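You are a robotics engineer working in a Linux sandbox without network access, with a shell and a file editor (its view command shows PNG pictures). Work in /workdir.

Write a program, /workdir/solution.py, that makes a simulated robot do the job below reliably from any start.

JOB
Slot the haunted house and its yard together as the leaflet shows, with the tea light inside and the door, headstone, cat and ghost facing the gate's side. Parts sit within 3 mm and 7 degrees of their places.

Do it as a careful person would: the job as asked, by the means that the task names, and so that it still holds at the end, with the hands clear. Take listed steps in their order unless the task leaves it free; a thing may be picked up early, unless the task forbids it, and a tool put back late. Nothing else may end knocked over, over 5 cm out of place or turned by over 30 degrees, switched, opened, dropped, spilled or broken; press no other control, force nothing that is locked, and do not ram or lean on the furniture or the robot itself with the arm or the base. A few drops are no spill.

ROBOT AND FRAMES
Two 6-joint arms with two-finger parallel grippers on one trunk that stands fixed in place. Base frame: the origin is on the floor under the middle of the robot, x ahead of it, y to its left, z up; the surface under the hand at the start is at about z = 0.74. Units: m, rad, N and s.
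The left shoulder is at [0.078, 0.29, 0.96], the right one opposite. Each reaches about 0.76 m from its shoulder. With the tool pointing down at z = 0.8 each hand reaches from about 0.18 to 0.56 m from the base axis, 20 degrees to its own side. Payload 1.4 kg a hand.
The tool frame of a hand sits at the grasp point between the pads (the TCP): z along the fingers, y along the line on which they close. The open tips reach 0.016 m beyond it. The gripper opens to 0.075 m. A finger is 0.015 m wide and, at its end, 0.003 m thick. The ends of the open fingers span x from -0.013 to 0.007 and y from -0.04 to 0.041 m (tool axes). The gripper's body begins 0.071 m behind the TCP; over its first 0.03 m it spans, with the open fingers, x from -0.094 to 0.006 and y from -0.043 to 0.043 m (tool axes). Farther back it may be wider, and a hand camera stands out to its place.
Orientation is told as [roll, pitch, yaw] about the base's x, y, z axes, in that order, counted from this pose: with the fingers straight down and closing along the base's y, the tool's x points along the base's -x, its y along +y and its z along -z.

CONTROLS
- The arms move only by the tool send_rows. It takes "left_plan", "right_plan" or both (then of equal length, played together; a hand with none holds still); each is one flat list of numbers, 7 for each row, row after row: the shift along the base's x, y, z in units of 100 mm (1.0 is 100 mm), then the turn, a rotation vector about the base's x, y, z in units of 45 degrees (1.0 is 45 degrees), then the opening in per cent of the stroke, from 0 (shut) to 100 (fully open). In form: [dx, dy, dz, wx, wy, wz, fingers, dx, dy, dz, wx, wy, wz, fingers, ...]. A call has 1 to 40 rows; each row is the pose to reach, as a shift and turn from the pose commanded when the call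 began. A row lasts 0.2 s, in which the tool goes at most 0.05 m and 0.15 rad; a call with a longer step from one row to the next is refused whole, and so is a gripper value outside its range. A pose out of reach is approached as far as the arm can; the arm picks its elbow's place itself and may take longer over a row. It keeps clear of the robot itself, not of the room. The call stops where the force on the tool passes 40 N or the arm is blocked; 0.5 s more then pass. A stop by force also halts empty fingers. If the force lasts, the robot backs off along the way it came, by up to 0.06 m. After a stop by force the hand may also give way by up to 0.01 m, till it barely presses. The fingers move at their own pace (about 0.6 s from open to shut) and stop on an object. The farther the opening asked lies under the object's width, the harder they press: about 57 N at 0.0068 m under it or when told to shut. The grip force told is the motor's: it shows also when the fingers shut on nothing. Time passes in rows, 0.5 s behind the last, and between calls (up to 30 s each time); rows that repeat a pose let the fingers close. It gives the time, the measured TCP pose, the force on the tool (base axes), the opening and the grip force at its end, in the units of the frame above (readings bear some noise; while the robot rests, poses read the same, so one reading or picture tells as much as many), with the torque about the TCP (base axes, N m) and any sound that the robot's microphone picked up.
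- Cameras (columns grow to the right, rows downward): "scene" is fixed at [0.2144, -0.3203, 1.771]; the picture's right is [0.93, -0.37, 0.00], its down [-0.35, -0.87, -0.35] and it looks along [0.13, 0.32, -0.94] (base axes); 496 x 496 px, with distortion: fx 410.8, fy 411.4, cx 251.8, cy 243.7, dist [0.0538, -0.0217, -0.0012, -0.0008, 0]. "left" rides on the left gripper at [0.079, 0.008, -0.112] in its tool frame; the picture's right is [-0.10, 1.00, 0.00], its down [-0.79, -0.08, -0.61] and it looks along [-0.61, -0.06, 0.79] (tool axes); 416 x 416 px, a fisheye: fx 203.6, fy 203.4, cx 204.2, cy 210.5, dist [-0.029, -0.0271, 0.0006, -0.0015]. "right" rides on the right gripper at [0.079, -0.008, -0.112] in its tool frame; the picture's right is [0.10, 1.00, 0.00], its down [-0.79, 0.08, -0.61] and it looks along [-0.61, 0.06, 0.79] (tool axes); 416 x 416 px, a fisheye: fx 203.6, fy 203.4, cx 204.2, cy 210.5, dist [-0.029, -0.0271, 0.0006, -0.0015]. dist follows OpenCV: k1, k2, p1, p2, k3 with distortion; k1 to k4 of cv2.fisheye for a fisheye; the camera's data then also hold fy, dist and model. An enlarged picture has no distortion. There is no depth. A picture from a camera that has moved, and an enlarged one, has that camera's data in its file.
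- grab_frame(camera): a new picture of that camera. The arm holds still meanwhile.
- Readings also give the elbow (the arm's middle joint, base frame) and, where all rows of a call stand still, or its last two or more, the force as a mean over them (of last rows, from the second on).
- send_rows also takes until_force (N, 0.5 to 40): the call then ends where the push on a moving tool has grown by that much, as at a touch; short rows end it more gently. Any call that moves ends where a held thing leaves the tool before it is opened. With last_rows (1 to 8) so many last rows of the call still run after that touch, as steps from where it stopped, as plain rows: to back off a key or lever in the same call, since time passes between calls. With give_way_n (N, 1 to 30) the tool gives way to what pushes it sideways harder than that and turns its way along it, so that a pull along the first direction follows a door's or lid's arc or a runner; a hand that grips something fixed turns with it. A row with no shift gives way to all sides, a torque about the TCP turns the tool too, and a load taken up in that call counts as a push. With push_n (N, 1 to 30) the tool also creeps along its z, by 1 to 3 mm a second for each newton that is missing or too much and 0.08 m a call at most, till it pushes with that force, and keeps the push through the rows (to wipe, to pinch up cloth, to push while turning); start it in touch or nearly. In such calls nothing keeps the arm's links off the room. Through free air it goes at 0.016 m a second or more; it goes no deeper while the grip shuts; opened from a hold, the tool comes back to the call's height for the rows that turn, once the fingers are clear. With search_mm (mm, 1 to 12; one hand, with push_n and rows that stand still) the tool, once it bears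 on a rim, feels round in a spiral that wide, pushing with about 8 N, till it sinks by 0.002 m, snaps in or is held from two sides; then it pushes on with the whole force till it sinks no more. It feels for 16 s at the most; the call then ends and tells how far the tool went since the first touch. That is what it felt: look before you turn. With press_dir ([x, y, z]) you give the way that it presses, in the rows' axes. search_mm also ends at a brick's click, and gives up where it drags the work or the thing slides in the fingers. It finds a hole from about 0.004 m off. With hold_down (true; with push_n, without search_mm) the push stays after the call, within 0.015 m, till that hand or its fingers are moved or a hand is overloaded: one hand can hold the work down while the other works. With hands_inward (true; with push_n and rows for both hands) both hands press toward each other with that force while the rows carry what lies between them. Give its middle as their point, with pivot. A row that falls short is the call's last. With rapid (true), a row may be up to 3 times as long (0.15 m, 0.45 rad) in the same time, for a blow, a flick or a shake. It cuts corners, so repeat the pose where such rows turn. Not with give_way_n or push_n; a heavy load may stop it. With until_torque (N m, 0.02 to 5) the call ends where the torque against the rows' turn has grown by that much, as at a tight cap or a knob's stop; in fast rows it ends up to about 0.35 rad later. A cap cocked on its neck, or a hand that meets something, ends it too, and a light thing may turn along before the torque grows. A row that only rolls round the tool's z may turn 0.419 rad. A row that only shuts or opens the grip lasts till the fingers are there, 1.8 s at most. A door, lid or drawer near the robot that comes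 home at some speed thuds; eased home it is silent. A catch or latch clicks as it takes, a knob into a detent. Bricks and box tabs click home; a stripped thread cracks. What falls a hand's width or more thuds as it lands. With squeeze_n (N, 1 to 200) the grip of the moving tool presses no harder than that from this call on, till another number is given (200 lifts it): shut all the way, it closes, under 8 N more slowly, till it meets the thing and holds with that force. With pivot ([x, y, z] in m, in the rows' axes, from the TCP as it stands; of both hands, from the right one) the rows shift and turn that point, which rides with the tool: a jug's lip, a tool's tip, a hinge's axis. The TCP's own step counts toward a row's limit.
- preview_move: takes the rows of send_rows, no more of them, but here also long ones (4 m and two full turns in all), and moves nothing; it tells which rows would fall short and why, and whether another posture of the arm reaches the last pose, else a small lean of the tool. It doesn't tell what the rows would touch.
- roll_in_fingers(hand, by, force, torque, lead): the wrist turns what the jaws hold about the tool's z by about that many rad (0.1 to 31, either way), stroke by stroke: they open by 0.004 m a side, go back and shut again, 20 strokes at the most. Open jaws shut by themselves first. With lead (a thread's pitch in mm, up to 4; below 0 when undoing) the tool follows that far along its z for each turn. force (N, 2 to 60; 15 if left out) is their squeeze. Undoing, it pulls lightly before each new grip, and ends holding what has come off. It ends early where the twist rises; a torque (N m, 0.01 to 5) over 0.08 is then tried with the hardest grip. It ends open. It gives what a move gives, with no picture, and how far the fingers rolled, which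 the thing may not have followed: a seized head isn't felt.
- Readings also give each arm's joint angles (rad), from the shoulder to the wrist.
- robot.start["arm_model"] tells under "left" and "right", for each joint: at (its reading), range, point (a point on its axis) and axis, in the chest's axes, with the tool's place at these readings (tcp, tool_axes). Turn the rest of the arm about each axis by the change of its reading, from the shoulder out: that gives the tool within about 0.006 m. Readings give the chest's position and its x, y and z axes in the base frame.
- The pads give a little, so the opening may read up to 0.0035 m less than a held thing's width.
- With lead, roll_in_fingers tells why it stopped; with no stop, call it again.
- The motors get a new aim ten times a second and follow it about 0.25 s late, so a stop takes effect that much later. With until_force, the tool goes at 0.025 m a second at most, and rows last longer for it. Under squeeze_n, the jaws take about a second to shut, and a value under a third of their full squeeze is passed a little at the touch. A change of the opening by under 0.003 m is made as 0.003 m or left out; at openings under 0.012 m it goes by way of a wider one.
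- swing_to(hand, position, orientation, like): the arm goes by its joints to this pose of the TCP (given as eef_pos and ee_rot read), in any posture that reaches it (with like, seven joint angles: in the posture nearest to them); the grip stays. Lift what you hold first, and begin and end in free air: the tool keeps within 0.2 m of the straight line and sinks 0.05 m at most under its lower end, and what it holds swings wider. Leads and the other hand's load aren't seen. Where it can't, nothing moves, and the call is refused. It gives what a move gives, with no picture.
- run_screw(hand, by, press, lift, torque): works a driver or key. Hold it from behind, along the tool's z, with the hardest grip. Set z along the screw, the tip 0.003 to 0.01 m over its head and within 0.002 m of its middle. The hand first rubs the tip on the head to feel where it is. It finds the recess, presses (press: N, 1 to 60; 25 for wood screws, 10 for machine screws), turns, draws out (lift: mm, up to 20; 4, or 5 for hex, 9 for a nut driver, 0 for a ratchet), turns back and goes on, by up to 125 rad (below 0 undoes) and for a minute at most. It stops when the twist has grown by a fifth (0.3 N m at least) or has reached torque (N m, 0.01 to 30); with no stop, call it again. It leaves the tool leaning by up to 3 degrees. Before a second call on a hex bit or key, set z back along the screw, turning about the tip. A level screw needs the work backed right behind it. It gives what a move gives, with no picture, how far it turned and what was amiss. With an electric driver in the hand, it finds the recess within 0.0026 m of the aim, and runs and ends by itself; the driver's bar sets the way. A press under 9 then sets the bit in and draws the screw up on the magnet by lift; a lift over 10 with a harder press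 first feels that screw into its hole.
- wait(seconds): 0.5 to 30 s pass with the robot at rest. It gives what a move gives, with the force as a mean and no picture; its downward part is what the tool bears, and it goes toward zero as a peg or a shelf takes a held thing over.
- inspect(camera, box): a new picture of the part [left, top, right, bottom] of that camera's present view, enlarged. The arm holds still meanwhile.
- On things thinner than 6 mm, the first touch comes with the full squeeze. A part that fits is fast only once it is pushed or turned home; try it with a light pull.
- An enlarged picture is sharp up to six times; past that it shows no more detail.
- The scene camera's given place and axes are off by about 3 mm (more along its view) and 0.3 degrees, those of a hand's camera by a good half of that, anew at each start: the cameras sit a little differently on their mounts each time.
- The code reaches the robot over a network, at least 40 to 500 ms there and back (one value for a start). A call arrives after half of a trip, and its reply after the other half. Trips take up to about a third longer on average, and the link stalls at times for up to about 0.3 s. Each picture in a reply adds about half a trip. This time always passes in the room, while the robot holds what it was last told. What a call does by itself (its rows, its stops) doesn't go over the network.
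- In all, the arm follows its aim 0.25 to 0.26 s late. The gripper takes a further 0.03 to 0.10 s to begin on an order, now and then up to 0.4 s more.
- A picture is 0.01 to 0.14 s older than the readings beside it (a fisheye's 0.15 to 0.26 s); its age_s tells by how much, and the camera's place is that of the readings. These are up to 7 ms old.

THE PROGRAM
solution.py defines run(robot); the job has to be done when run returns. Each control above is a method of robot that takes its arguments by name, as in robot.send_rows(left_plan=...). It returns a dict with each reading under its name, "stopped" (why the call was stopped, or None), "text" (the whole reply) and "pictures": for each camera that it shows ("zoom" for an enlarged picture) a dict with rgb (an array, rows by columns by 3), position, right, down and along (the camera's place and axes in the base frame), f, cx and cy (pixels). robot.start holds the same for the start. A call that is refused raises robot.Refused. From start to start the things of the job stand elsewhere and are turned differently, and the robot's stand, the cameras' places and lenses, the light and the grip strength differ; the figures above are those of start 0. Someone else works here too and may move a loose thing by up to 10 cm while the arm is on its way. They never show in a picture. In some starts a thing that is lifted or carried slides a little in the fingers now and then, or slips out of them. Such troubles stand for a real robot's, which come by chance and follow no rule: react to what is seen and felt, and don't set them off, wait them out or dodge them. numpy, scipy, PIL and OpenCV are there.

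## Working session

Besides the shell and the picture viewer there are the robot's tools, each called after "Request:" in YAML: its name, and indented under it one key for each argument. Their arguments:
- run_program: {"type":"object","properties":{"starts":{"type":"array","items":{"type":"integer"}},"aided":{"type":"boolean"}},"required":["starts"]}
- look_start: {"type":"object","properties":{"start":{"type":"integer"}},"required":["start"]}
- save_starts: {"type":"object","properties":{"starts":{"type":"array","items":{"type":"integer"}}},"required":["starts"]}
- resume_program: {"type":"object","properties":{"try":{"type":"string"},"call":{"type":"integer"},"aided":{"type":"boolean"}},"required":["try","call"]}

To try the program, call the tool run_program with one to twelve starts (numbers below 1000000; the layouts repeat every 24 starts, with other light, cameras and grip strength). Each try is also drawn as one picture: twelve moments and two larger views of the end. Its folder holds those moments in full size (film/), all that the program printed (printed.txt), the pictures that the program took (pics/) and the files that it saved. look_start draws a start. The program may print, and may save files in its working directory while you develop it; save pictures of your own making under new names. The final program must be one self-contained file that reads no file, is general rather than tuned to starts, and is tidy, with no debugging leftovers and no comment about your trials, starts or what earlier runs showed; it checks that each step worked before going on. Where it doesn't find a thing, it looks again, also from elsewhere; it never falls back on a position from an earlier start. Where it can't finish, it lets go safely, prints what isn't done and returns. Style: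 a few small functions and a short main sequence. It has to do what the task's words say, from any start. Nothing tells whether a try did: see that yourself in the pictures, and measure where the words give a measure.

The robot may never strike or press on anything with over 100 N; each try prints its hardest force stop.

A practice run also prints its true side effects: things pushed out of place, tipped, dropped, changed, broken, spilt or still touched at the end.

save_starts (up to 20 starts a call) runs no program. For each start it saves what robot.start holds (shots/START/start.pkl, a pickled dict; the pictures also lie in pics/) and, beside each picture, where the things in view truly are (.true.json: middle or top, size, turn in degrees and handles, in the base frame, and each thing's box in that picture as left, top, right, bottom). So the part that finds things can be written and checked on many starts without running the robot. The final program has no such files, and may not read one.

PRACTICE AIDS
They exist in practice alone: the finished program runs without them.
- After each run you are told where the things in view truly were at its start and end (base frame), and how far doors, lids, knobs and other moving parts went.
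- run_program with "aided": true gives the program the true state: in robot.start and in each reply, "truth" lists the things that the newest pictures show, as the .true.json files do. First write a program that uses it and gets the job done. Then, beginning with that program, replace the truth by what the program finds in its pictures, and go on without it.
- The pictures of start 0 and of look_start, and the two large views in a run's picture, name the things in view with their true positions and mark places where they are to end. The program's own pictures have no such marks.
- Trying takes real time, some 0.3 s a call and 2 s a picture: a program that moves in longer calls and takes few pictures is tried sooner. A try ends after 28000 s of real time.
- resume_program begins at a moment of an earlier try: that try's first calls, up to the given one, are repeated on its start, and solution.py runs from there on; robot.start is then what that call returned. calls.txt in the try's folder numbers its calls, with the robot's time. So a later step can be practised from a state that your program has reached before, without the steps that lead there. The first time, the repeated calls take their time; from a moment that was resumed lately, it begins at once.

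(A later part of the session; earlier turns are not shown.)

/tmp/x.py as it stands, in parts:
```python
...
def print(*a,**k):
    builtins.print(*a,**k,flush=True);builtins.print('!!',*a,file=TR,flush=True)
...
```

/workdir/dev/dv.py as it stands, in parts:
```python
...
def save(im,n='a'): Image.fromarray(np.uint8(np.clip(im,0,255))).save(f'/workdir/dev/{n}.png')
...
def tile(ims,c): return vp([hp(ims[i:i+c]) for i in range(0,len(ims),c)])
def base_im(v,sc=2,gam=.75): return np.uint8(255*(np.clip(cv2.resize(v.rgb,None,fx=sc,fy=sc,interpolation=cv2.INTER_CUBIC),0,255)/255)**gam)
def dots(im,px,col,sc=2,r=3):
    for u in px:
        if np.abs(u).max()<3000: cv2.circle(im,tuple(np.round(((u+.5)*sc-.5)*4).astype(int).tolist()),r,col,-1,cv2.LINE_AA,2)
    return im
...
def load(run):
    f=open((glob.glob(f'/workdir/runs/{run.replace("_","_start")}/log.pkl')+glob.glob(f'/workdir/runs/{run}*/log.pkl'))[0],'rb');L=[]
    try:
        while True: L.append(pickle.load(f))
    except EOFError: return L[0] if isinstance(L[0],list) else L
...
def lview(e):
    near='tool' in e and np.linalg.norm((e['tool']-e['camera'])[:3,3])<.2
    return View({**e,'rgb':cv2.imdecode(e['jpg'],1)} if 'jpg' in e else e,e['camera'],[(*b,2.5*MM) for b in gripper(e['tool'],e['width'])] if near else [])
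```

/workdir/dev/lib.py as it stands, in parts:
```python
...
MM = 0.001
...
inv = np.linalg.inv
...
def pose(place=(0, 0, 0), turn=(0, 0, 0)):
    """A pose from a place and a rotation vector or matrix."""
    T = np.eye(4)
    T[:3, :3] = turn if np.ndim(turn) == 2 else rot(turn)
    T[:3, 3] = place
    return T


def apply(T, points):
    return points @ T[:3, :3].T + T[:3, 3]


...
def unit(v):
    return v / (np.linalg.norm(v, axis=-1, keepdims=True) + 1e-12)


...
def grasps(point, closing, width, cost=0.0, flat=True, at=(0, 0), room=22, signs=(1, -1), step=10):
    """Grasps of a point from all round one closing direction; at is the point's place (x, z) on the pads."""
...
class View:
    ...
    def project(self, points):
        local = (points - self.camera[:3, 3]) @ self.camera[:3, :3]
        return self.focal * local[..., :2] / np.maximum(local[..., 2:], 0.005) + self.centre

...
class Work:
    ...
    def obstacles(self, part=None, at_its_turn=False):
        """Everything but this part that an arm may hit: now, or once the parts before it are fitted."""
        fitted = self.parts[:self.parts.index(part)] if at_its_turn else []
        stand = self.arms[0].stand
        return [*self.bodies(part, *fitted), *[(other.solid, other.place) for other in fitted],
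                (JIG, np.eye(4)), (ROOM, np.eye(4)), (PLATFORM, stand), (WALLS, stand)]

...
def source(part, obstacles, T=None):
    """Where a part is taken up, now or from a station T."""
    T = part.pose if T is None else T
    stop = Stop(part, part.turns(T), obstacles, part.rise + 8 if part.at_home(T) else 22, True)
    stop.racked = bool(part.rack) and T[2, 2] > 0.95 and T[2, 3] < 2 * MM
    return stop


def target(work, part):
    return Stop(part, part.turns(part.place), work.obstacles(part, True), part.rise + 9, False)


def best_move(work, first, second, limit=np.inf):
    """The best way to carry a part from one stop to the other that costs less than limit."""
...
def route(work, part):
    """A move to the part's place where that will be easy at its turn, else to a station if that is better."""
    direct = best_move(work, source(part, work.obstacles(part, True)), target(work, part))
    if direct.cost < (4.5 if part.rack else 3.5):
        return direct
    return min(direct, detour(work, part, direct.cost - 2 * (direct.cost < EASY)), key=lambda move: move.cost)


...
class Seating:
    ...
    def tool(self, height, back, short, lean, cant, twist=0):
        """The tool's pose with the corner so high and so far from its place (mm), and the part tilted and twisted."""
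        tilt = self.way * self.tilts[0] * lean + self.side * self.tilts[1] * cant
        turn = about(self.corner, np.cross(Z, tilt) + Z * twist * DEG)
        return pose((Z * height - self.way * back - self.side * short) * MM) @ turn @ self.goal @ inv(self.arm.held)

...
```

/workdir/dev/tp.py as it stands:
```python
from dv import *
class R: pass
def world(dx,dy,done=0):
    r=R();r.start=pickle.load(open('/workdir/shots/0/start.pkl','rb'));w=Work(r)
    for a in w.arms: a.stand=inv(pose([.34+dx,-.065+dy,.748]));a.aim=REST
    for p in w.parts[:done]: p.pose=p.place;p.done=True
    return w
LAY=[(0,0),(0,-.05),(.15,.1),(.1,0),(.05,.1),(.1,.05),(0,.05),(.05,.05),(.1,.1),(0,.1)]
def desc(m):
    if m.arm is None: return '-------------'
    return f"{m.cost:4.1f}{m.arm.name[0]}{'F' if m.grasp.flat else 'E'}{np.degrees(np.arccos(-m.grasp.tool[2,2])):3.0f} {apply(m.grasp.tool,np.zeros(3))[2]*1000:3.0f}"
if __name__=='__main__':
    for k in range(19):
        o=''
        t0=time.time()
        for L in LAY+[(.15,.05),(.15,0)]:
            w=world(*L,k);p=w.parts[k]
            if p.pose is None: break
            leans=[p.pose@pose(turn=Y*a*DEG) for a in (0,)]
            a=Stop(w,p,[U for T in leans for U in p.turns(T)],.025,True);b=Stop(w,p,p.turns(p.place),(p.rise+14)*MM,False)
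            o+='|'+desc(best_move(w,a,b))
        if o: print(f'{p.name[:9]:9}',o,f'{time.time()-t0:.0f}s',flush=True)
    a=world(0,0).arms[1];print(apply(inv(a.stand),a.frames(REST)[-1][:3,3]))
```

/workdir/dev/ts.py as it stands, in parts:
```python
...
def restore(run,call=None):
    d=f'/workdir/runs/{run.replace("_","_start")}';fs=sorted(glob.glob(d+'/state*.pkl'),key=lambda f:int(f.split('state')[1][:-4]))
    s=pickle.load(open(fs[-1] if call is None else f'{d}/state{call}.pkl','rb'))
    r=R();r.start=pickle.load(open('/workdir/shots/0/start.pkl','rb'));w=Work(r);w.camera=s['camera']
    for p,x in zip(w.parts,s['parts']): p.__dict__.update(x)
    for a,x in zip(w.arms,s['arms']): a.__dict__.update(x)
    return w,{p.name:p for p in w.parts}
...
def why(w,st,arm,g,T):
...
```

```bash
cd /workdir/dev; cat > tu.py <<'E'
from ts import *
from tp import desc
w,P=restore('025_18',162);p=P['tower']
for n,x in P.items():
    if not x.rack: print(n,np.round(x.pose[:3,3]*1000),np.round(x.pose[2,2],2))
there=target(w,p);here=source(p,w.obstacles(p,True))
print(best_move(w,there,there).cost,best_move(w,here,here).cost,best_move(w,here,there).cost,route(w,p).cost)
for g in p.grasps[:8]:
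  for a in w.arms[1:]: print(a.name,np.round(g.tool[:3,2],2),[why(w,there,a,g,T) for T in there.poses],[why(w,here,a,g,T) for T in here.poses])
E
timeout 250 python3 tu.py; grep -h review ../runs/025_start{3,19}/trace.txt | cut -c10-120 | sed 's/  */ /g'
```

```text
tea light [  65. -293.   -0.] 1.0
roof [ 190. -189.   -0.] 1.0
tower [ -25. -285.   -0.] 1.0
spire [  25. -172.   -0.] 1.0
orange pumpkin [-138. -330.   -0.] 0.42
yellow pumpkin [-121. -198.   -2.] 1.0
0.17350284069008298 0.1296360263042172 0.18101571229115085 0.18101571229115082
right [ 0.  0. -1.] ["(22.9, 'f1', 'roof')", "(12.7, 'f1', 'roof')", 'at:lim5', 'at:lim5'] ["(30.0, 'cam', 'cat')", "(30.0, 'cam', 'cat')", 'at:lim5', 'at:lim5']
right [ 0.17  0.   -0.98] ["(19.1, 'f1', 'roof')", "(23.1, 'f1', 'roof')", 'at:lim5', 'at:lim5'] ["(30.0, 'cam', 'cat')", "(30.0, 'cam', 'cat')", 'at:lim5', 'at:lim5']
right [-0.17  0.   -0.98] ['back:lim3', 'back:lim3', 'at:lim5', 'at:lim5'] ["(30.0, 'cam', 'cat')", "(30.0, 'cam', 'cat')", 'at:lim5', "(30.0, 'cam', 'cat')"]
right [ 0.34  0.   -0.94] ["(17.0, 'f1', 'roof')", "(30.0, 'cam', 'cat')", 'at:lim5', 'at:lim5'] ["(27.8, 'cam', 'plat')", "(30.0, 'cam', 'cat')", 'at:lim5', 'at:lim5']
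right [-0.34  0.   -0.94] ['at:far', 'at:lim3', 'at:lim5', "(29.2, 'f1', 'roof')"] ["(30.0, 'cam', 'cat')", "(30.0, 'cam', 'cat')", 'at:lim5', "(30.0, 'cam', 'cat')"]
right [ 0.  0. -1.] ["(28.2, 'f1', 'left window wall')", "(20.6, 'f1', 'roof')", 'at:lim5', 'at:lim5'] ["(30.0, 'cam', 'cat')", "(30.0, 'cam', 'cat')", 'at:lim5', 'at:lim5']
right [ 0.5   0.   -0.87] ["(16.0, 'f1', 'roof')", "(30.0, 'cam', 'cat')", 'at:lim5', 'at:lim5'] ["(15.8, 'cam', 'plat')", "(30.0, 'cam', 'cat')", 'at:lim5', 'at:lim5']
right [-0.5   0.   -0.87] ['at:far', 'at:far', 'at:lim5', "(30.0, 'cam', 'cat')"] ["(30.0, 'cam', 'cat')", "(29.4, 'f1', 'spire')", 'at:lim5', "(30.0, 'cam', 'cat')"]
 review 0.0 0.0 0.0 0.0 0.0 0.0 part=tea light shown=0 found=0
 review 0.0 0.0 0.0 0.0 0.0 0.0 part=stone gable shown=0 found=0
 review 3.3 0.4 0.0 0.1 -0.1 -0.1 part=door wall shown=56 found=0.44
 review -1.3 0.5 0.0 0.0 -0.0 -0.1 part=right window wall shown=50 found=0.68
 review -1.6 0.5 0.0 0.0 0.0 -0.1 part=left window wall shown=69 found=0.85
 review -1.6 0.3 -0.0 -0.0 0.1 0.2 #184 part=roof shown=451 found=0.82
 review -1.3 0.7 -0.0 0.1 -0.0 0.3 part=tower shown=259 found=0.79
 review -0.8 0.4 0.0 -0.0 -0.0 0.1 part=spire shown=228 found=0.79
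 review -2.0 -0.3 -0.0 0.2 -0.1 0.1 part=trunk shown=307 found=0.58
 review -1.4 -0.4 -0.0 -0.1 -0.0 0.0 part=tree top shown=397 found=0.7
 review -0.9 0.4 0.0 -0.0 -0.0 -0.2 part=ghost shown=119 found=0.71
 review -1.5 0.2 -0.0 -0.2 -0.0 -0.0 part=cat shown=178 found=0.65
 review -1.4 -0.1 -0.0 0.0 -0.0 -0.0 part=cross shown=187 found=0.49
 review -1.6 0.4 0.0 0.0 0.1 0.0 part=headstone shown=134 found=0.86
 review -1.5 0.1 -0.0 0.0 -0.0 0.0 part=orange pumpkin shown=124 found=0.68
 review -1.2 -0.1 -0.0 0.0 0.0 0.0 part=yellow pumpkin shown=65 found=0.51
 review -1.3 -0.1 -0.0 0.0 -0.0 -0.0 part=gate shown=392 found=0.56
 review -1.4 -0.3 -0.0 0.0 -0.0 0.3 part=right fence shown=402 found=0.75
 review -1.7 0.2 0.0 0.0 0.0 0.1 part=left fence shown=495 found=0.57
 review 0.0 0.0 0.0 0.0 0.0 0.0 part=tea light shown=0 found=0
 review 0.0 0.0 0.0 0.0 0.0 0.0 part=stone gable shown=1 found=0
 review -1.1 0.5 -0.0 0.1 -0.0 0.0 part=door wall shown=90 found=0.86
 review -1.2 0.2 -0.0 0.1 -0.1 -0.0 part=right window wall shown=82 found=0.93
 review -1.6 0.6 -0.0 0.1 -0.0 0.1 part=left window wall shown=89 found=0.83
 review -2.6 0.6 -0.1 0.0 0.1 -0.0 #147 part=roof shown=435 found=0.66
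 review -1.1 0.7 -0.1 -0.1 -0.1 0.1 part=tower shown=245 found=0.88
 review -0.4 -0.4 0.0 0.1 -0.1 0.1 part=spire shown=181 found=0.92
 review -1.6 1.0 -0.1 -0.2 -0.1 -0.1 part=trunk shown=309 found=0.54
 review -1.7 1.9 -0.1 0.6 -0.1 -0.0 part=tree top shown=399 found=0.7
 review -1.3 -0.0 -0.0 -0.0 0.0 0.2 part=ghost shown=157 found=0.78
 review -1.4 0.5 -0.1 -0.2 0.1 0.0 part=cat shown=200 found=0.52
 review -1.4 0.3 -0.0 0.0 -0.0 -0.1 part=cross shown=196 found=0.72
 review -1.6 0.8 -0.0 -0.0 -0.1 -0.0 part=headstone shown=140 found=0.92
 review -1.5 0.1 -0.0 -0.0 -0.0 0.0 part=orange pumpkin shown=140 found=0.76
 review -1.3 0.3 -0.0 -0.0 -0.0 0.0 part=yellow pumpkin shown=108 found=0.65
 review -1.4 0.5 -0.0 0.0 0.0 -0.0 part=gate shown=321 found=0.52
 review -1.5 0.3 -0.0 -0.0 -0.0 -0.0 part=right fence shown=478 found=0.43
 review -1.4 0.6 -0.0 -0.0 -0.0 -0.1 part=left fence shown=481 found=0.5
```

```bash
cd /workdir/dev; cat > tv.py <<'E'
from dv import *
import lib
c=[]
for run in ('025_13','025_3','025_11','025_18','025_4','025_14','025_17','025_19','024_2','024_5','024_12','024_1'):
    for i,e in enumerate(load(run)):
        if e.get('part')=='roof' and e.get('T') is not None and e.get('found',e.get('score',0))>.7:
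            eye=apply(inv(e['T']),e['camera'][:3,3]);d=unit(eye-np.array([0,0,.04]))
            if np.linalg.norm(eye)<.35: c.append((abs(d[0])*e['f']/np.linalg.norm(eye)**.5*(abs(d[2])<.62),run,i,np.round(eye*1000),e))
c.sort(key=lambda x:-x[0]);ims=[];seen=set()
for s,run,i,eye,e in c:
    if run in seen or len(ims)>=6: continue
    seen.add(run);v=lview(e);T=e['T'];print(run,i,eye)
    ctr=v.project(apply(T,np.array([[np.sign(eye[0])*.035,0,.036]])))[0];r=int(.05*v.focal/np.linalg.norm(eye/1000-[np.sign(eye[0])*.035,0,.036]))
    sc=210/r;im=base_im(v,sc,.45)
    for x,col in ((27,(0,255,255)),(36,(255,0,0))):
        dots(im,v.project(apply(T,np.array([(np.sign(eye[0])*x,y,36) for y in (-17.9,-9,0,9,17.9)])*MM)),col,sc,6)
    im=np.pad(im,((300,300),(300,300),(0,0)));x,y=(ctr*sc+300).astype(int);ims.append(im[y-210:y+210,x-210:x+210])
save(tile(ims,3))
E
timeout 200 python3 tv.py
```

```text
024_2 47 [-154.   -7.  125.]
025_3 46 [-162.   -7.   95.]
025_4 49 [-130.   -7.  131.]
025_17 55 [-154.   -9.  125.]
025_13 58 [-129.   -8.  132.]
024_12 52 [-129.   -8.  133.]
```

View /workdir/dev/a.png

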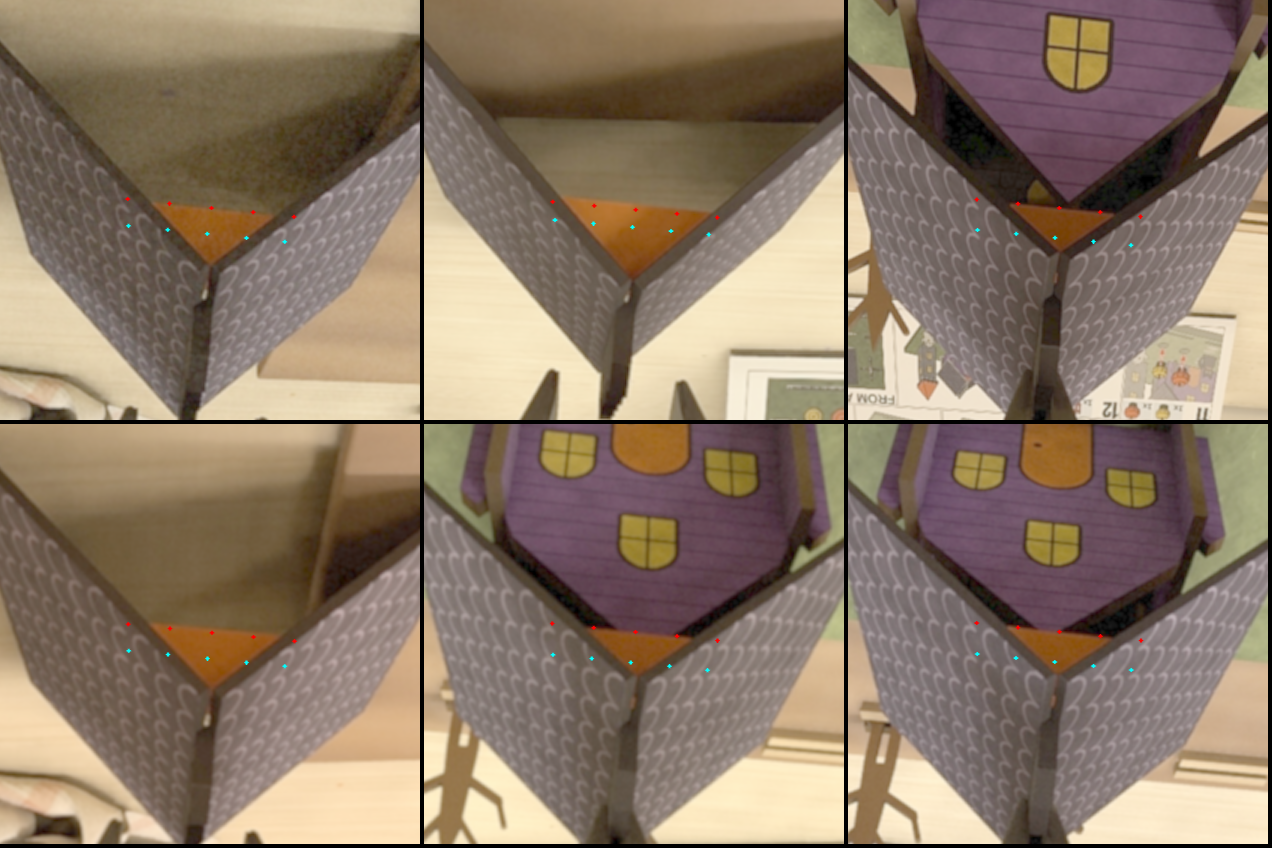

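```bash
cd /workdir/dev; grep -E "tower|!!|grip|slid|hold|end|after|pre" ../runs/025_start11/trace.txt | awk '/MOVE/{p=($0~/part=tower/)} p||/part=tower/' | cut -c6-125 | sed 's/ width=0.0.*//; s/  */ /g' | grep -v -E "^ ?c(1[0-9][0-9]|2[0-9][0-9]) (pre|grip|hold|end|after|slid)" | head -70
```

```text
c9 spot #2 part=tower score=0.9 at=244,0,18
c35 spot #10 part=tower score=0.86 at=284,16,10
c35 MOVE part=tower arm=right cost=17 z=0.9,0,0.3 at=-18,0,7 w=36 to=140,-129,18
c37 pre 0.3 -0.5 0.3 0.2 -0.4 -0.1 #11 cam 0.80 1.6 found=0.83
wer: the tower can't be taken so
c39 pre -0.5 -0.2 0.3 -0.0 0.0 0.4 #12 cam 0.94 1.3 found=0.86
c43 grip -1.5 -0.9 -2.0 -0.0 0.0 -0.0 width=3
c47 hold 1.2 0.8 0.3 -0.0 0.1 -0.0 #13 cam 0.93 3.5 found=0.7
c49 slid? 4.7 0.6 -2.8 -0.0 1.6 0.0 found=0.74 was=0.7
c49 hold 1.2 0.8 -0.0 -0.1 0.6 -0.0 #14 cam 0.92 0.9 found=0.7
c55 slid? 9.6 0.1 -3.6 0.2 6.9 0.0 found=0.58 was=0.6
c55 hold -2.9 -0.1 0.0 0.5 -1.7 0.2 #15 cam 0.95 0.6 found=0.6
c55 end 0.3 3.5 0.1 2.3 -0.3 -0.1
c57 MOVE part=tower arm=right cost=12 z=0.8,0,0.6 at=-5,0,61 w=36 to=140,-129,18
c59 pre -0.0 -1.3 0.5 -0.2 0.1 -0.1 #16 cam 1.00 1.6 found=0.86
c61 pre -0.3 0.7 0.4 -0.1 -0.1 0.1 #17 cam 0.91 0.4 found=0.92
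c63 grip 0.2 -1.2 0.5 -0.0 -0.1 -0.1 width=36
c68 hold 0.1 0.5 -1.2 -0.1 0.1 -0.1 #18 cam 0.95 4.9 found=0.9
c70 end -0.6 0.2 0.4 0.1 0.2 -0.2
c80 pre -0.9 -0.3 -0.2 0.1 0.0 0.0 #24 cam 0.93 3.4 found=0.57
c82 pre -0.1 0.1 -0.0 0.0 -0.0 -0.0 #25 cam 0.91 0.2 found=0.63
c84 grip -0.0 -0.7 0.1 0.0 -0.0 0.1 width=29
c88 slid? -0.5 0.9 -1.1 -0.3 -2.7 -0.1 found=0.69 was=0.68
c88 hold -0.6 0.9 -0.2 -0.2 -1.8 0.3 #26 cam 0.97 0.2 found=0.68
c90 end -0.2 -0.2 1.6 0.1 0.2 0.1
c97 pre -1.3 1.8 0.2 -0.1 -0.0 0.0 #29 cam 0.97 0.2 found=0.89
c99 pre -0.8 -0.1 0.2 -0.1 0.0 0.0 #30 cam 0.94 0.0 found=0.87
c301 hold -0.7 0.6 -0.8 -0.0 -0.4 -0.0 #76 cam 0.93 0.5 found=0.86
c301 end 4.9 0.1 15.2 0.4 -1.5 -0.1
c304 slid? -0.7 0.7 -0.8 -0.0 -0.4 -0.1 found=0.88 was=0.88
c304 hold -0.7 0.7 -0.8 -0.0 -0.4 -0.1 #77 cam 0.96 0.3 found=0.88
c310 hold -0.8 0.7 -0.8 -0.0 -0.5 -0.1 #78 cam 0.93 0.4 found=0.85
c310 end -2.2 -0.2 16.1 0.1 -0.5 0.1
c313 slid? -0.7 0.7 -0.9 -0.0 -0.4 -0.1 found=0.77 was=0.76
c313 hold -0.7 0.7 -0.8 -0.0 -0.4 -0.1 #79 cam 0.94 0.4 found=0.76
c319 hold -0.7 0.7 -0.9 -0.0 -0.4 -0.1 #80 cam 0.93 0.5 found=0.86
c319 end 4.5 1.7 15.2 0.5 -1.4 0.1
c322 slid? -0.7 0.7 -1.0 -0.0 -0.4 -0.1 found=0.88 was=0.88
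c322 hold -0.7 0.7 -0.9 -0.0 -0.4 -0.1 #81 cam 0.95 0.6 found=0.88
c328 hold -0.8 0.7 -0.9 -0.0 -0.5 -0.1 #82 cam 0.93 0.6 found=0.88
c328 end -0.1 -0.7 16.3 0.0 -0.6 -0.1
c331 slid? -0.7 0.7 -1.0 -0.0 -0.5 -0.1 found=0.75 was=0.74
c331 hold -0.7 0.7 -0.9 -0.0 -0.5 -0.1 #83 cam 0.93 0.9 found=0.74
c333 end -9.4 0.9 14.1 0.7 1.3 0.2
c337 pre 0.9 2.4 -0.2 0.1 0.1 2.4 #84 cam 0.91 0.6 found=0.41
of: the roof is not where it was
c347 pre -5.6 3.1 -1.1 5.4 5.2 18.6 #92 cam 0.86 0.5 found=0.56
c349 pre 2.9 -4.2 -0.2 -0.0 -0.0 -9.5 #93 cam 0.72 1.0 found=0.17
of: the roof is not where it was
c359 pre -0.7 -1.8 -0.3 0.0 -0.0 10.0 #101 cam 0.82 1.3 found=0.17
of: the roof is not where it was
c365 pre 1.0 -4.6 0.3 -0.2 0.1 11.1 #105 cam 0.87 0.8 found=0.26
of: the roof is not where it was
c375 pre -1.5 -1.3 0.8 -0.7 3.8 -1.9 #113 cam 0.85 1.2 found=0.16
of: the roof is not where it was
VE UP roof
c375 MOVE part=tower arm=right cost=4.3 z=-0.8,0,-0.6 at=5,0,94 w=36 to=45,-84,4
c378 pre 5.6 0.3 -0.0 -0.3 0.2 -1.8 #114 cam 0.80 2.5 found=0.15
wer: the tower is not where it was
c381 spot #116 part=tower score=0.54 at=139,-185,18
c382 spot #117 part=tower score=0.74 at=122,-16,18
c382 MOVE part=tower arm=right cost=6.8 z=-0.9,0,-0.5 at=5,0,68 w=36 to=140,-285,0
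c385 pre 1.0 -2.9 0.9 -0.7 -0.0 0.1 #118 cam 0.78 1.6 found=0.67
c387 pre -0.0 -0.7 -0.1 -0.2 0.2 -0.1 #119 cam 0.79 0.4 found=0.75
c389 grip -1.8 -1.0 -1.7 -0.2 0.4 -0.1 width=36
c393 slid? 0.2 0.7 -0.8 -0.1 0.1 0.1 found=0.67 was=0.68
c393 hold 0.2 0.8 -0.7 -0.1 0.1 0.1 #120 cam 1.00 1.4 found=0.68
c395 end -1.0 0.0 0.2 0.1 0.2 -0.1
c397 MOVE part=tower arm=right cost=0.097 z=0.2,0,-1 at=-1,0,96 w=36 to=45,-84,4
c399 pre 0.6 0.1 -0.2 -0.2 -0.3 -0.1 #121 cam 0.90 0.9 found=0.73
```

```bash
cd /workdir/dev; cat m.py; awk '/MOVE/{p=($0~/part=spire/)} p' ../runs/025_start11/trace.txt | head -22 | cut -c6-110 | sed 's/ width=0.0.*//; s/  */ /g'
```

```text
"""m.py run:idx[r]... : overlays of logged looks from several runs"""
from dv import *
K={p.name:p for p in make_kit()};ims=[];Ls={}
args=[];run=None
for a in sys.argv[1:]:
    if ':' in a: run,a=a.split(':')
    args.append((run,a))
n=len(args);cols=2 if n in(1,2,4) else 3 if n<=9 and n not in(7,8) else 4;size=1240//cols if n>1 else 900
for run,i in args:
    L=Ls.setdefault(run,None) or load(run);Ls[run]=L
    raw=i.endswith('r');e=L[int(i.rstrip('r'))];v=lview(e);sc=size/v.size;im=base_im(v,sc)
    if not raw:
        oth=[(*b,0) for b in gripper(e['tool'],e['width'])[:3]] if 'tool' in e and np.linalg.norm((e['tool']-e['camera'])[:3,3])<.2 else []
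        P=[(K[n].solid,T,0) for n,T in e['poses'].items() if T is not None and n!=e.get('part')]
        me=[(K[e['part']].solid,e['T'],0)] if e.get('T') is not None else []
        dots(im,v.project(Edges(v,[(JIG,np.eye(4))],oth+P+me).points),(0,255,255),sc,2)
        if me: dots(im,v.project(Edges(v,[me[0][:2]],oth+P+[(JIG,np.eye(4),-.0003)]).points),(255,0,255),sc,3)
        if oth: dots(im,v.project(Edges(v,[o[:2] for o in oth[:2]]).points),(255,255,0),sc,2)
    cv2.putText(im,f"{run}:{i} {e['tag']} {e.get('part','')}",(4,14),0,.45,(255,255,255),1);ims.append(im)
save(tile(ims,cols))
c422 MOVE part=spire arm=right cost=1.6 z=0,0,-1 at=0,0,24 w=44 to=45,-84,108
c424 pre -0.2 0.6 0.0 -0.0 0.1 -0.0 #129 cam 0.91 1.7 found=0.78
c426 pre -0.1 -0.5 0.4 -0.1 0.0 -0.1 #130 cam 1.00 1.0 found=0.78
c428 grip -0.4 -0.1 0.6 -0.1 -0.0 -0.2 width=43
c429 lift -0.1 -0.1 -2.0 0.1 0.5 -0.0 width=43
c431 slid? -1.1 0.8 0.7 -0.6 0.3 -0.1 found=0.72 was=0.72
c431 hold -1.0 0.8 0.5 -0.6 0.1 -0.1 #131 cam 0.93 0.9 found=0.72
c433 slid? -1.0 0.8 0.6 -0.6 0.2 -0.1 found=0.72 was=0.72
c433 hold -0.9 0.8 0.4 -0.6 0.0 -0.1 #132 cam 0.93 0.8 found=0.72
c433 hover 1.2 0.5 -1.2 -0.0 -0.2 -0.2 way=1,0,0 side=0,-1,0 tilt=8,6
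c434 stage -1.7 -2.6 7.1 6.3 8.1 -0.2 s=h8.0 b2.5 s2.5 l1.0 c1.0 d2.5
c435 stage -0.5 -2.1 7.1 6.2 8.0 0.1 s=h8.0 s2.5 l1.0 c1.0 d2.5 o0.7
c436 stage 5.5 -1.6 7.4 6.4 7.4 -0.0 s=h8.0 s2.5 l1.0 c1.0 d2.5 o1.4
c437 stage 4.7 2.1 7.7 5.9 7.1 -0.4 s=h7.4 l1.0 c1.0 d2.5 o1.5 a2.0
c438 stage 2.6 -0.3 7.9 0.3 -0.9 -0.3 s=h7.7 d3.5
c439 stage 3.2 -0.3 7.4 0.2 -1.0 -0.2 s=h5.9 d4.0
c440 stage 3.6 -0.6 6.6 0.2 -0.9 -0.2 s=h5.4 d5.0
c441 stage 3.7 -1.4 6.2 0.3 -1.0 -0.3 s=h4.6 d6.0
c442 stage 2.7 -0.6 7.1 0.2 -0.8 -0.2 s=h6.2 d0.5
c443 slid? -0.5 0.8 -0.6 -0.1 1.9 0.0 found=0.73 was=0.73
c443 hold -0.6 0.8 -0.7 -0.1 1.6 0.0 #133 cam 0.84 0.5 found=0.73
c443 end 2.5 1.1 8.3 -0.2 0.8 -0.2
```

```bash
cd /workdir/dev; wc -l src/*; cat src/b_kit.py src/i_main.py
```

```text
  207 src/a_geom.py
  169 src/b_kit.py
  163 src/c_vision.py
  232 src/d_arm.py
  218 src/e_world.py
  175 src/f_find.py
  196 src/g_plan.py
  338 src/h_build.py
  121 src/i_main.py
 1819 total


# ---------------------------------------------------------------- the kit
# The job's frame has its origin on the board under the plate's middle; x leads away from the gate.

TOP, TAB, PLAY = 13, 9, 0.4  # the plate's height, a tab's height, and how much wider a hole is than what it takes


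def tab(length):
    return rect(-length / 2, length / 2, 0, TAB)


GABLE = sheet(tab(56), rect(-48, 48, 9, 38), even((35.75, 38), (35.75, 69), (33.3, 75.7), (0, 109)),
              *both([(40.25, 38), (48, 38), (48, 61), (42.4, 66.6), (40.25, 63)]))
WINDOWS = sheet(rect(-40, 40, 29, 58), rect(-27.75, 27.75, 0, 29), *both(rect(32.25, 40, 0, 29)))
TRUNK = sheet(tab(20), even((16, 9), (8.5, 20)), rect(-8.5, 8.5, 20, 45),
              *both([(2.25, 45), (8.5, 45), (8.5, 77), (4.3, 81), (2.25, 74.5)], bough((7, 52), (23.5, 62.5), 4),
                    bough((8, 71), (21, 87), 5), bough((21, 86), (19, 100.5), 4)))
CROWN = sheet(even((8, 36), (5.2, 82), (0, 104)),
              *both(rect(2.25, 8, 0, 36), [(8, 0), (17, 0), (8, 13)], bough((6, 56), (22, 67), 4.5),
                    bough((21.5, 66), (25.5, 80), 4), bough((4.5, 78.5), (14.5, 92.5), 4)))
HEADSTONE = sheet(tab(20), rect(-14, 14, 9, 31) + oval(0, 31, 14, 14))
CROSS = sheet(tab(20), rect(-13, 13, 9, 16), rect(-5, 5, 16, 51), rect(-14, 14, 33, 42))
CAT = sheet(tab(16), rect(-11, 11, 9, 14), oval(0, 22, 10, 13), oval(0, 39, 8, 7),
            *both([(7.7, 41), (7, 49.5), (2, 45)]), bough((-9, 11), (-16, 22), 4), bough((-16, 21), (-12.5, 33), 4))
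GHOST = sheet(tab(20), even((14, 9), (11, 38)), oval(0, 38, 11, 11), *both(oval(14, 33, 5, 4)))
GATE = sheet(tab(40), rect(-24, 24, 9, 15), rect(-24, 24, 33, 37),
             *[picket(10.6 * k, 5.6, 9, 54 - 4.5 * abs(k), 4.5) for k in range(-2, 3)])
FENCE = sheet(tab(60), rect(-42, 42, 9, 15), rect(-42, 42, 26, 30),
              *[picket(11 * k - 38.5, 5, 9, 40, 5) for k in range(8)])
LIGHT = Solid([lathe([(18.1, 0), (18.1, 18)], 24), lathe([(2, 18), (4.2, 26), (0.5, 37.5)])])
PANES = [np.array([(x, y, z) for x in (17, 18.1) for y, z in rect(-5.5, 5.5, sill, sill + 12) + oval(0, sill + 12.5, 5.5, 5.5)])
         @ rot(Z * k * np.pi / 2) for sill in (33.3, 73.2) for k in range(4)]
TOWER = Solid([block(0, 0, 36, 36, (0, 103)), *[block(x, 0, 5.7, 36, (103, 112)) for x in (-15.15, 15.15)],
               *[block(0, y, 24.6, 5.7, (103, 112)) for y in (-15.15, 15.15)], *PANES])
SPIRE = Solid([block(0, 0, 24.2, 24.2, (0, 8)), block(0, 0, 44, 44, (8, 16.5)),
               block(0, 0, 42.5, 42.5, (16.5,)) + [(0, 0, 63.3)]])
ROOF = Solid([[(x, y, z) for x in (-length / 2, length / 2) for y, z in outline] for length, outline in (
    *[(86, slope) for slope in both([(53.9, 0), (56, 2.1), (2.1, 56), (0, 53.9)])],
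    (54, even((17.9, 36), (0, 53.9))), (60, rect(-2.5, 2.5, 54, 68.5)))]
    + [[(x, y, z) for y in (-2.5, 2.5) for x, z in ((at - 6, 68.5), (at, 73), (at + 6, 68.5))] for at in range(-24, 25, 12)])


def pumpkin(radius, height):
    body = [(radius * np.cos(t) ** 0.8, 8 + height / 2 * (1 + np.sin(t) / np.sin(1.1))) for t in np.linspace(-1.1, 1.1, 6)]
    return Solid([lathe([(8, 0), (8, 8)], 16), lathe(body, 16), lathe([(2.2, 8 + height), (1.4, 14 + height)], 6)], 1.5)


Grasp = collections.namedtuple("Grasp", "tool width opening cost flat")


def grasps(point, closing, width, cost=0.0, flat=True, at=(0, 0), room=22, signs=(1, -1), step=10):
    """Grasps of a point from all round one closing direction; at is the point's place (x, z) on the pads."""
    found = []
    for sign, angle in itertools.product(signs, np.arange(-180, 180, step) * DEG):
        y, z = sign * closing, rot(closing * angle) @ -Z
        tool = pose(np.array(point) * MM, np.c_[np.cross(y, z), y, z]) @ pose([-at[0] * MM, 0, -at[1] * MM])
        found.append(Grasp(tool, width * MM, min(width + room, 75) * MM, cost + 1.5 * angle ** 2, flat))
    return found


def pinches(*heights):
    """Grasps of a flat part by its faces, the best height first."""
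    return [g for k, z in enumerate(heights) for g in grasps((0, 0, z), X, 4, 0.4 * k, room=36) if g.tool[2, 2] < -0.3]


def by_edges(height, width, at=(1, 9)):
    return grasps((0, 0, height), Y, width, 5, False, at, 16)


def across(height, width, cost=0.0, at=(0, 0), closing=Y, flat=True):
    """Grasps of a part that looks the same when turned half round."""
    return grasps((0, 0, height), closing, width, cost, flat, at, signs=(1,))


class Part:
    """A part of the kit. It may have a foot, (depth, width) or (diameter,), or notches at some y.

    It sinks by depth into its place, having come down from rise. Its tone is given as by tones(), less the plate's.
    """

    def __init__(self, name, solid, place, holds, tone, foot=None, notches=(), rack=None, turn=0, alike=1,
                 depth=TAB, rise=0, tilts=(0,), squeeze=20):
        self.name, self.solid, self.tone, self.foot, self.notches = name, solid, tone, foot, notches
        self.grasps = sorted(holds, key=lambda grasp: grasp.cost)
        self.rack, self.alike, self.depth, self.rise, self.squeeze = rack, alike, depth, max(rise, depth), squeeze
        self.tilts = (90, -90) if rack else tilts  # about y, in which it may lie about loose
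        self.place = pose(np.array(place) * MM, Z * turn * DEG)
        self.slot = rack and pose([rack[0] * MM, rack[1] * MM, 0])  # the rack or slot that it stands in, if any
        self.pose = self.slot  # where it is now; None if that is not known
        self.examined, self.done, self.failed = bool(rack), False, []
        self.ready = np.eye(4)  # a pose from which it can be brought to its place at its turn

    def middle(self, T):
        return apply(T, self.solid.middle)

    def outline(self, T):
        return apply(T, self.solid.corners)

    def at_home(self, T):
        return np.linalg.norm((self.middle(T) - self.middle(self.place))[:2]) < 8 * MM and T[2, 2] > 0.97

    def turns(self, T):
        """The poses in which it looks the same as in this one."""
        return [T @ pose(turn=Z * 2 * np.pi * k / self.alike) for k in range(self.alike)]


def make_kit():
    """The parts in the leaflet's order."""
    low = TOP - TAB
    purple, grey, brown, black = (0.35, 0.85, -0.5), (0.15, 0.44, -0.1), (0.42, 0.05, -0.55), (0.15, 0.45, -1.1)
    white, orange, yellow = (0.13, 0.37, 0.55), (0.78, -0.31, -0.25), (0.28, -0.48, 0)
    gable, fence = pinches(85, 98, 106), pinches(34, 40)
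    tower = [g for z, cost in ((90, 0), (103, 0.4), (65, 0.6), (40, 1)) for g in across(z, 36, cost, (0, 6))]
    tower += [g for x in (-10, -4, 4, 10) for g in grasps((x, 0, 10), Y, 36, 1 + abs(x) / 10, at=(0, 8), signs=(1,), step=5)
              if g.tool[2, 2] > 0.3 and g.tool[0, 2] * x < 0]
    wall = [g for y, z, cost in ((0, 52, 0), (0, 60, 0.4), (0, 66, 0.8), (9, 65, 1.2), (-9, 65, 1.2))
            for g in grasps((0, y, z), X, 4, cost, room=30, signs=(1,), step=5) if g.tool[2, 2] < -0.6]
    wall = dict(holds=wall, tone=purple, notches=(-30, 30), turn=90, alike=2, depth=29, rise=62)
    return [
        Part("tea light", LIGHT, (38, 10, low), across(14, 36, at=(1, 12)), white, (36,), alike=12, tilts=(0, 90)),
        Part("stone gable", GABLE, (68, 10, low), gable, grey, (4, 56), rack=(175, 130, 56)),
        Part("door wall", GABLE, (8, 10, low), gable, purple, (4, 56), rack=(175, 268, 56)),
        Part("right window wall", WINDOWS, (38, -28, TOP), rack=(52, 268, 76), **wall),
        Part("left window wall", WINDOWS, (38, 48, TOP), rack=(110, 268, 76), **wall),
        Part("roof", ROOF, (38, 10, low + 109 - 54), across(64, 5, at=(0, 11)) + across(63, 60, 1.5, (0, 11), X, False),
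             (0.19, 0.6, -0.6), (54, 0), alike=2, depth=18),
        Part("tower", TOWER, (45, -84, low), tower, grey, (36, 36), alike=4, tilts=(0, 90)),
        Part("spire", SPIRE, (45, -84, low + 112 - 8), across(13, 44, at=(0, 11)), (0.86, -0.54, -0.55),
             (24.2, 24.2), alike=4, depth=8, tilts=(0, 40, 115), squeeze=6),
        Part("trunk", TRUNK, (42, 100, low), pinches(66, 74, 52), brown, (4, 20), rack=(160, 20, 20), alike=2),
        Part("tree top", CROWN, (42, 100, TOP), pinches(88, 94, 100), brown,
             notches=(0,), rack=(160, -65, 28), turn=90, alike=2, depth=36, rise=72),
        Part("ghost", GHOST, (-30, -106, low), pinches(38, 46) + by_edges(33, 38), white, (4, 20), rack=(90, 178, 20)),
        Part("cat", CAT, (-38, 16, low), pinches(38, 46) + by_edges(40, 16), black, (4, 16), rack=(30, 178, 16)),
        Part("cross", CROSS, (-38, 58, low), pinches(40, 48) + by_edges(38, 28), white, (4, 20), rack=(-30, 178, 20)),
        Part("headstone", HEADSTONE, (-32, 102, low), pinches(36, 44) + by_edges(28, 28), grey, (4, 20), rack=(-90, 178, 20)),
        Part("orange pumpkin", pumpkin(15, 21), (-36, -28, TOP - 8), across(19, 29, at=(0, 9), flat=False), orange, (16,),
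             alike=12, depth=8, tilts=(0, 67, 92, 140), squeeze=16),
        Part("yellow pumpkin", pumpkin(12.6, 17.5), (-38, -66, TOP - 8), across(17, 24, at=(0, 10), flat=False), yellow, (16,),
             alike=12, depth=8, tilts=(0, 67, 92, 140), squeeze=16),
        Part("gate", GATE, (-78, 10, low), pinches(40, 48) + by_edges(32, 48), orange, (4, 40), rack=(-105, 268, 40)),
        Part("right fence", FENCE, (-78, -62, low), fence, black, (4, 60), rack=(-58, 268, 60)),
        Part("left fence", FENCE, (-78, 82, low), fence, black, (4, 60), rack=(-10, 268, 60)),
    ]


def make_jig(kit):
    """The board with its rails and the plate, whose holes count as edges that are dark within."""
    rails = [block(part.rack[0] + side * 5.4, part.rack[1], 5.8, part.rack[2], (0, 7.8))
             for part in kit if part.rack for side in (-1, 1)]
    stops = [block(a * x, b * y, *size, (0, 5)) for a in (-1, 1) for b in (-1, 1)
             for x, y, size in ((93.5, 114, (6, 16)), (74, 133.5, (16, 6)))]
    jig = Solid([box((-130, 200), (-329.7, 329.7), (-8, -0.05)), block(0, 0, 180, 260, (0, TOP)), *rails, *stops], 3)
    rims = []
    for part in kit:
        x, y = part.place[:2, 3] / MM
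        if part.foot and part.place[2, 3] < TOP * MM:
            round_hole = lathe([((part.foot[0] + PLAY) / 2 / np.cos(np.pi / 12), z) for z in (0, TOP)], 12, x, y)
            hole = Solid([round_hole if len(part.foot) == 1 else block(x, y, *np.add(part.foot, PLAY), (0, TOP))], 1.5)
            rim = hole.points[:, 2] > (TOP - 0.1) * MM
            up = np.tile(Z, (rim.sum(), 1))
            rims.append((hole.points[rim], hole.tangents[rim], up, -up, up - (hole.face_a + hole.face_b)[rim]))
    for name, *more in zip(("points", "tangents", "face_a", "face_b", "dark_side"), *rims):
        setattr(jig, name, np.vstack([getattr(jig, name), *more]))
    return jig


JIG = make_jig(make_kit())


# ---------------------------------------------------------------- the job

def carry(work, part, move):
    """Makes a move. A part that won't go where it should is put back."""
    arm, back = move.arm, move.start if part.slot is None else part.slot
    trace("MOVE", None, part=part.name, arm=arm.name, cost=move.cost, z=move.grasp.tool[:3, 2], at=move.grasp.tool[:3, 3] / MM,
          w=move.grasp.width / MM, to=move.goal[:3, 3] / MM)
    try:
        take(work, part, move)
    except Trouble as trouble:
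        if arm.part is None:
            part.failed += [move] * part.examined
            raise
        print(f"{part.name}: {trouble}")
    back = min(part.turns(back), key=lambda T: abs(T - move.start).max())
    for goal in (move.goal, move.goal, back, back):
        try:
            if not arm.has_hold() or put(work, arm, goal):
                break
        except Trouble as trouble:
            print(f"{part.name}: {trouble}")
            if arm.part is None:
                return
            lift_clear(work, arm)
    if goal is back:
        part.failed.append(move)
    if arm.part:
        part.pose, part.examined = None, False
        try:
            if arm.has_hold():
                set_down(work, arm, back)
        finally:
            let_go(arm, part, move.grasp.opening)
        raise Trouble("it is no longer held")


def advance(work, part, early):
    """Does the next thing that brings a part nearer to its place. Returns False if there is none to do now."""
    if part.pose is None:
        spot_from_afar(work, [part])
        search_with_hands(work, [part])
        return part.pose is not None
    move = plan(work, part)
    if early and move.arm and part.at_home(move.goal):
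        part.ready = part.pose
        return False
    if not part.examined:
        examine(work, part)
    elif move.arm:
        carry(work, part, move)
    else:
        moves = [(other, detour(work, other, np.inf)) for other in in_the_way(work, part)]
        moves = [(other, move) for other, move in moves if move.arm]
        for other, move in moves[:1]:
            carry(work, other, move) if other.examined else examine(work, other)
        return bool(moves)
    return True


def bring(work, part, early=False):
    """Brings a part to its place or, if it is early, only to where it can be fetched at its turn."""
    for _ in range(12):
        try:
            if part.done or (early and part.ready is part.pose) or not advance(work, part, early):
                return
        except Trouble as trouble:
            print(f"{part.name}: {trouble}")


def build(work):
    """Fits the parts in the leaflet's order. Returns whether all went in."""
    for k, part in enumerate(work.parts):
        for later in work.parts[k + 1:]:
            bring(work, later, early=True)
        bring(work, part)
        if not part.done:
            return False
    return True


def review(work):
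    """Looks over the finished work with the scene camera, and from near at each part that seems to have been moved."""
    work.stand_aside()
    view = work.scene(np.vstack([part.outline(part.place) for part in work.parts]))
    for part in work.parts:
        shown = len(Edges(view, [(part.solid, part.place)], [(*body, MM) for body in work.screens(part)]).points)
        seen, found = work.see(view, part, part.place, spread((2.5, 1, 0.3), 0.5))
        off = np.linalg.norm(part.middle(seen) - part.middle(part.place))
        trace("review", view if part.solid is ROOF else None, part=part.name, shown=shown, found=found, d=gap(seen, part.place))
        if shown > 0.15 * len(part.solid.points) and (found < 0.25 or (part.solid is ROOF and off > 2 * MM)):
            check_place(work, None, part)


def prepare(work):
    """Clears the view, finds the board and the loose parts, and gets to know the arms."""
    for arm in work.arms:
        work.swing_aside(arm)
    work.find_board()
    loose = [part for part in work.parts if part.pose is None]
    spot_from_afar(work, loose)
    for arm in work.arms:
        work.first_looks(arm)
    search_with_hands(work, loose)


def run(robot):
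    work = Work(robot)
    try:
        prepare(work)
        for _ in range(2):
            if build(work):
                review(work)
            if all(part.done for part in work.parts):
                break
        work.stand_aside()
    except (Trouble, robot.Refused) as trouble:
        print(f"Stopped: {trouble}")
    missing = [part.name for part in work.parts if not part.done]
    print("Not in place: " + ", ".join(missing) if missing else "All parts are in place.")
```

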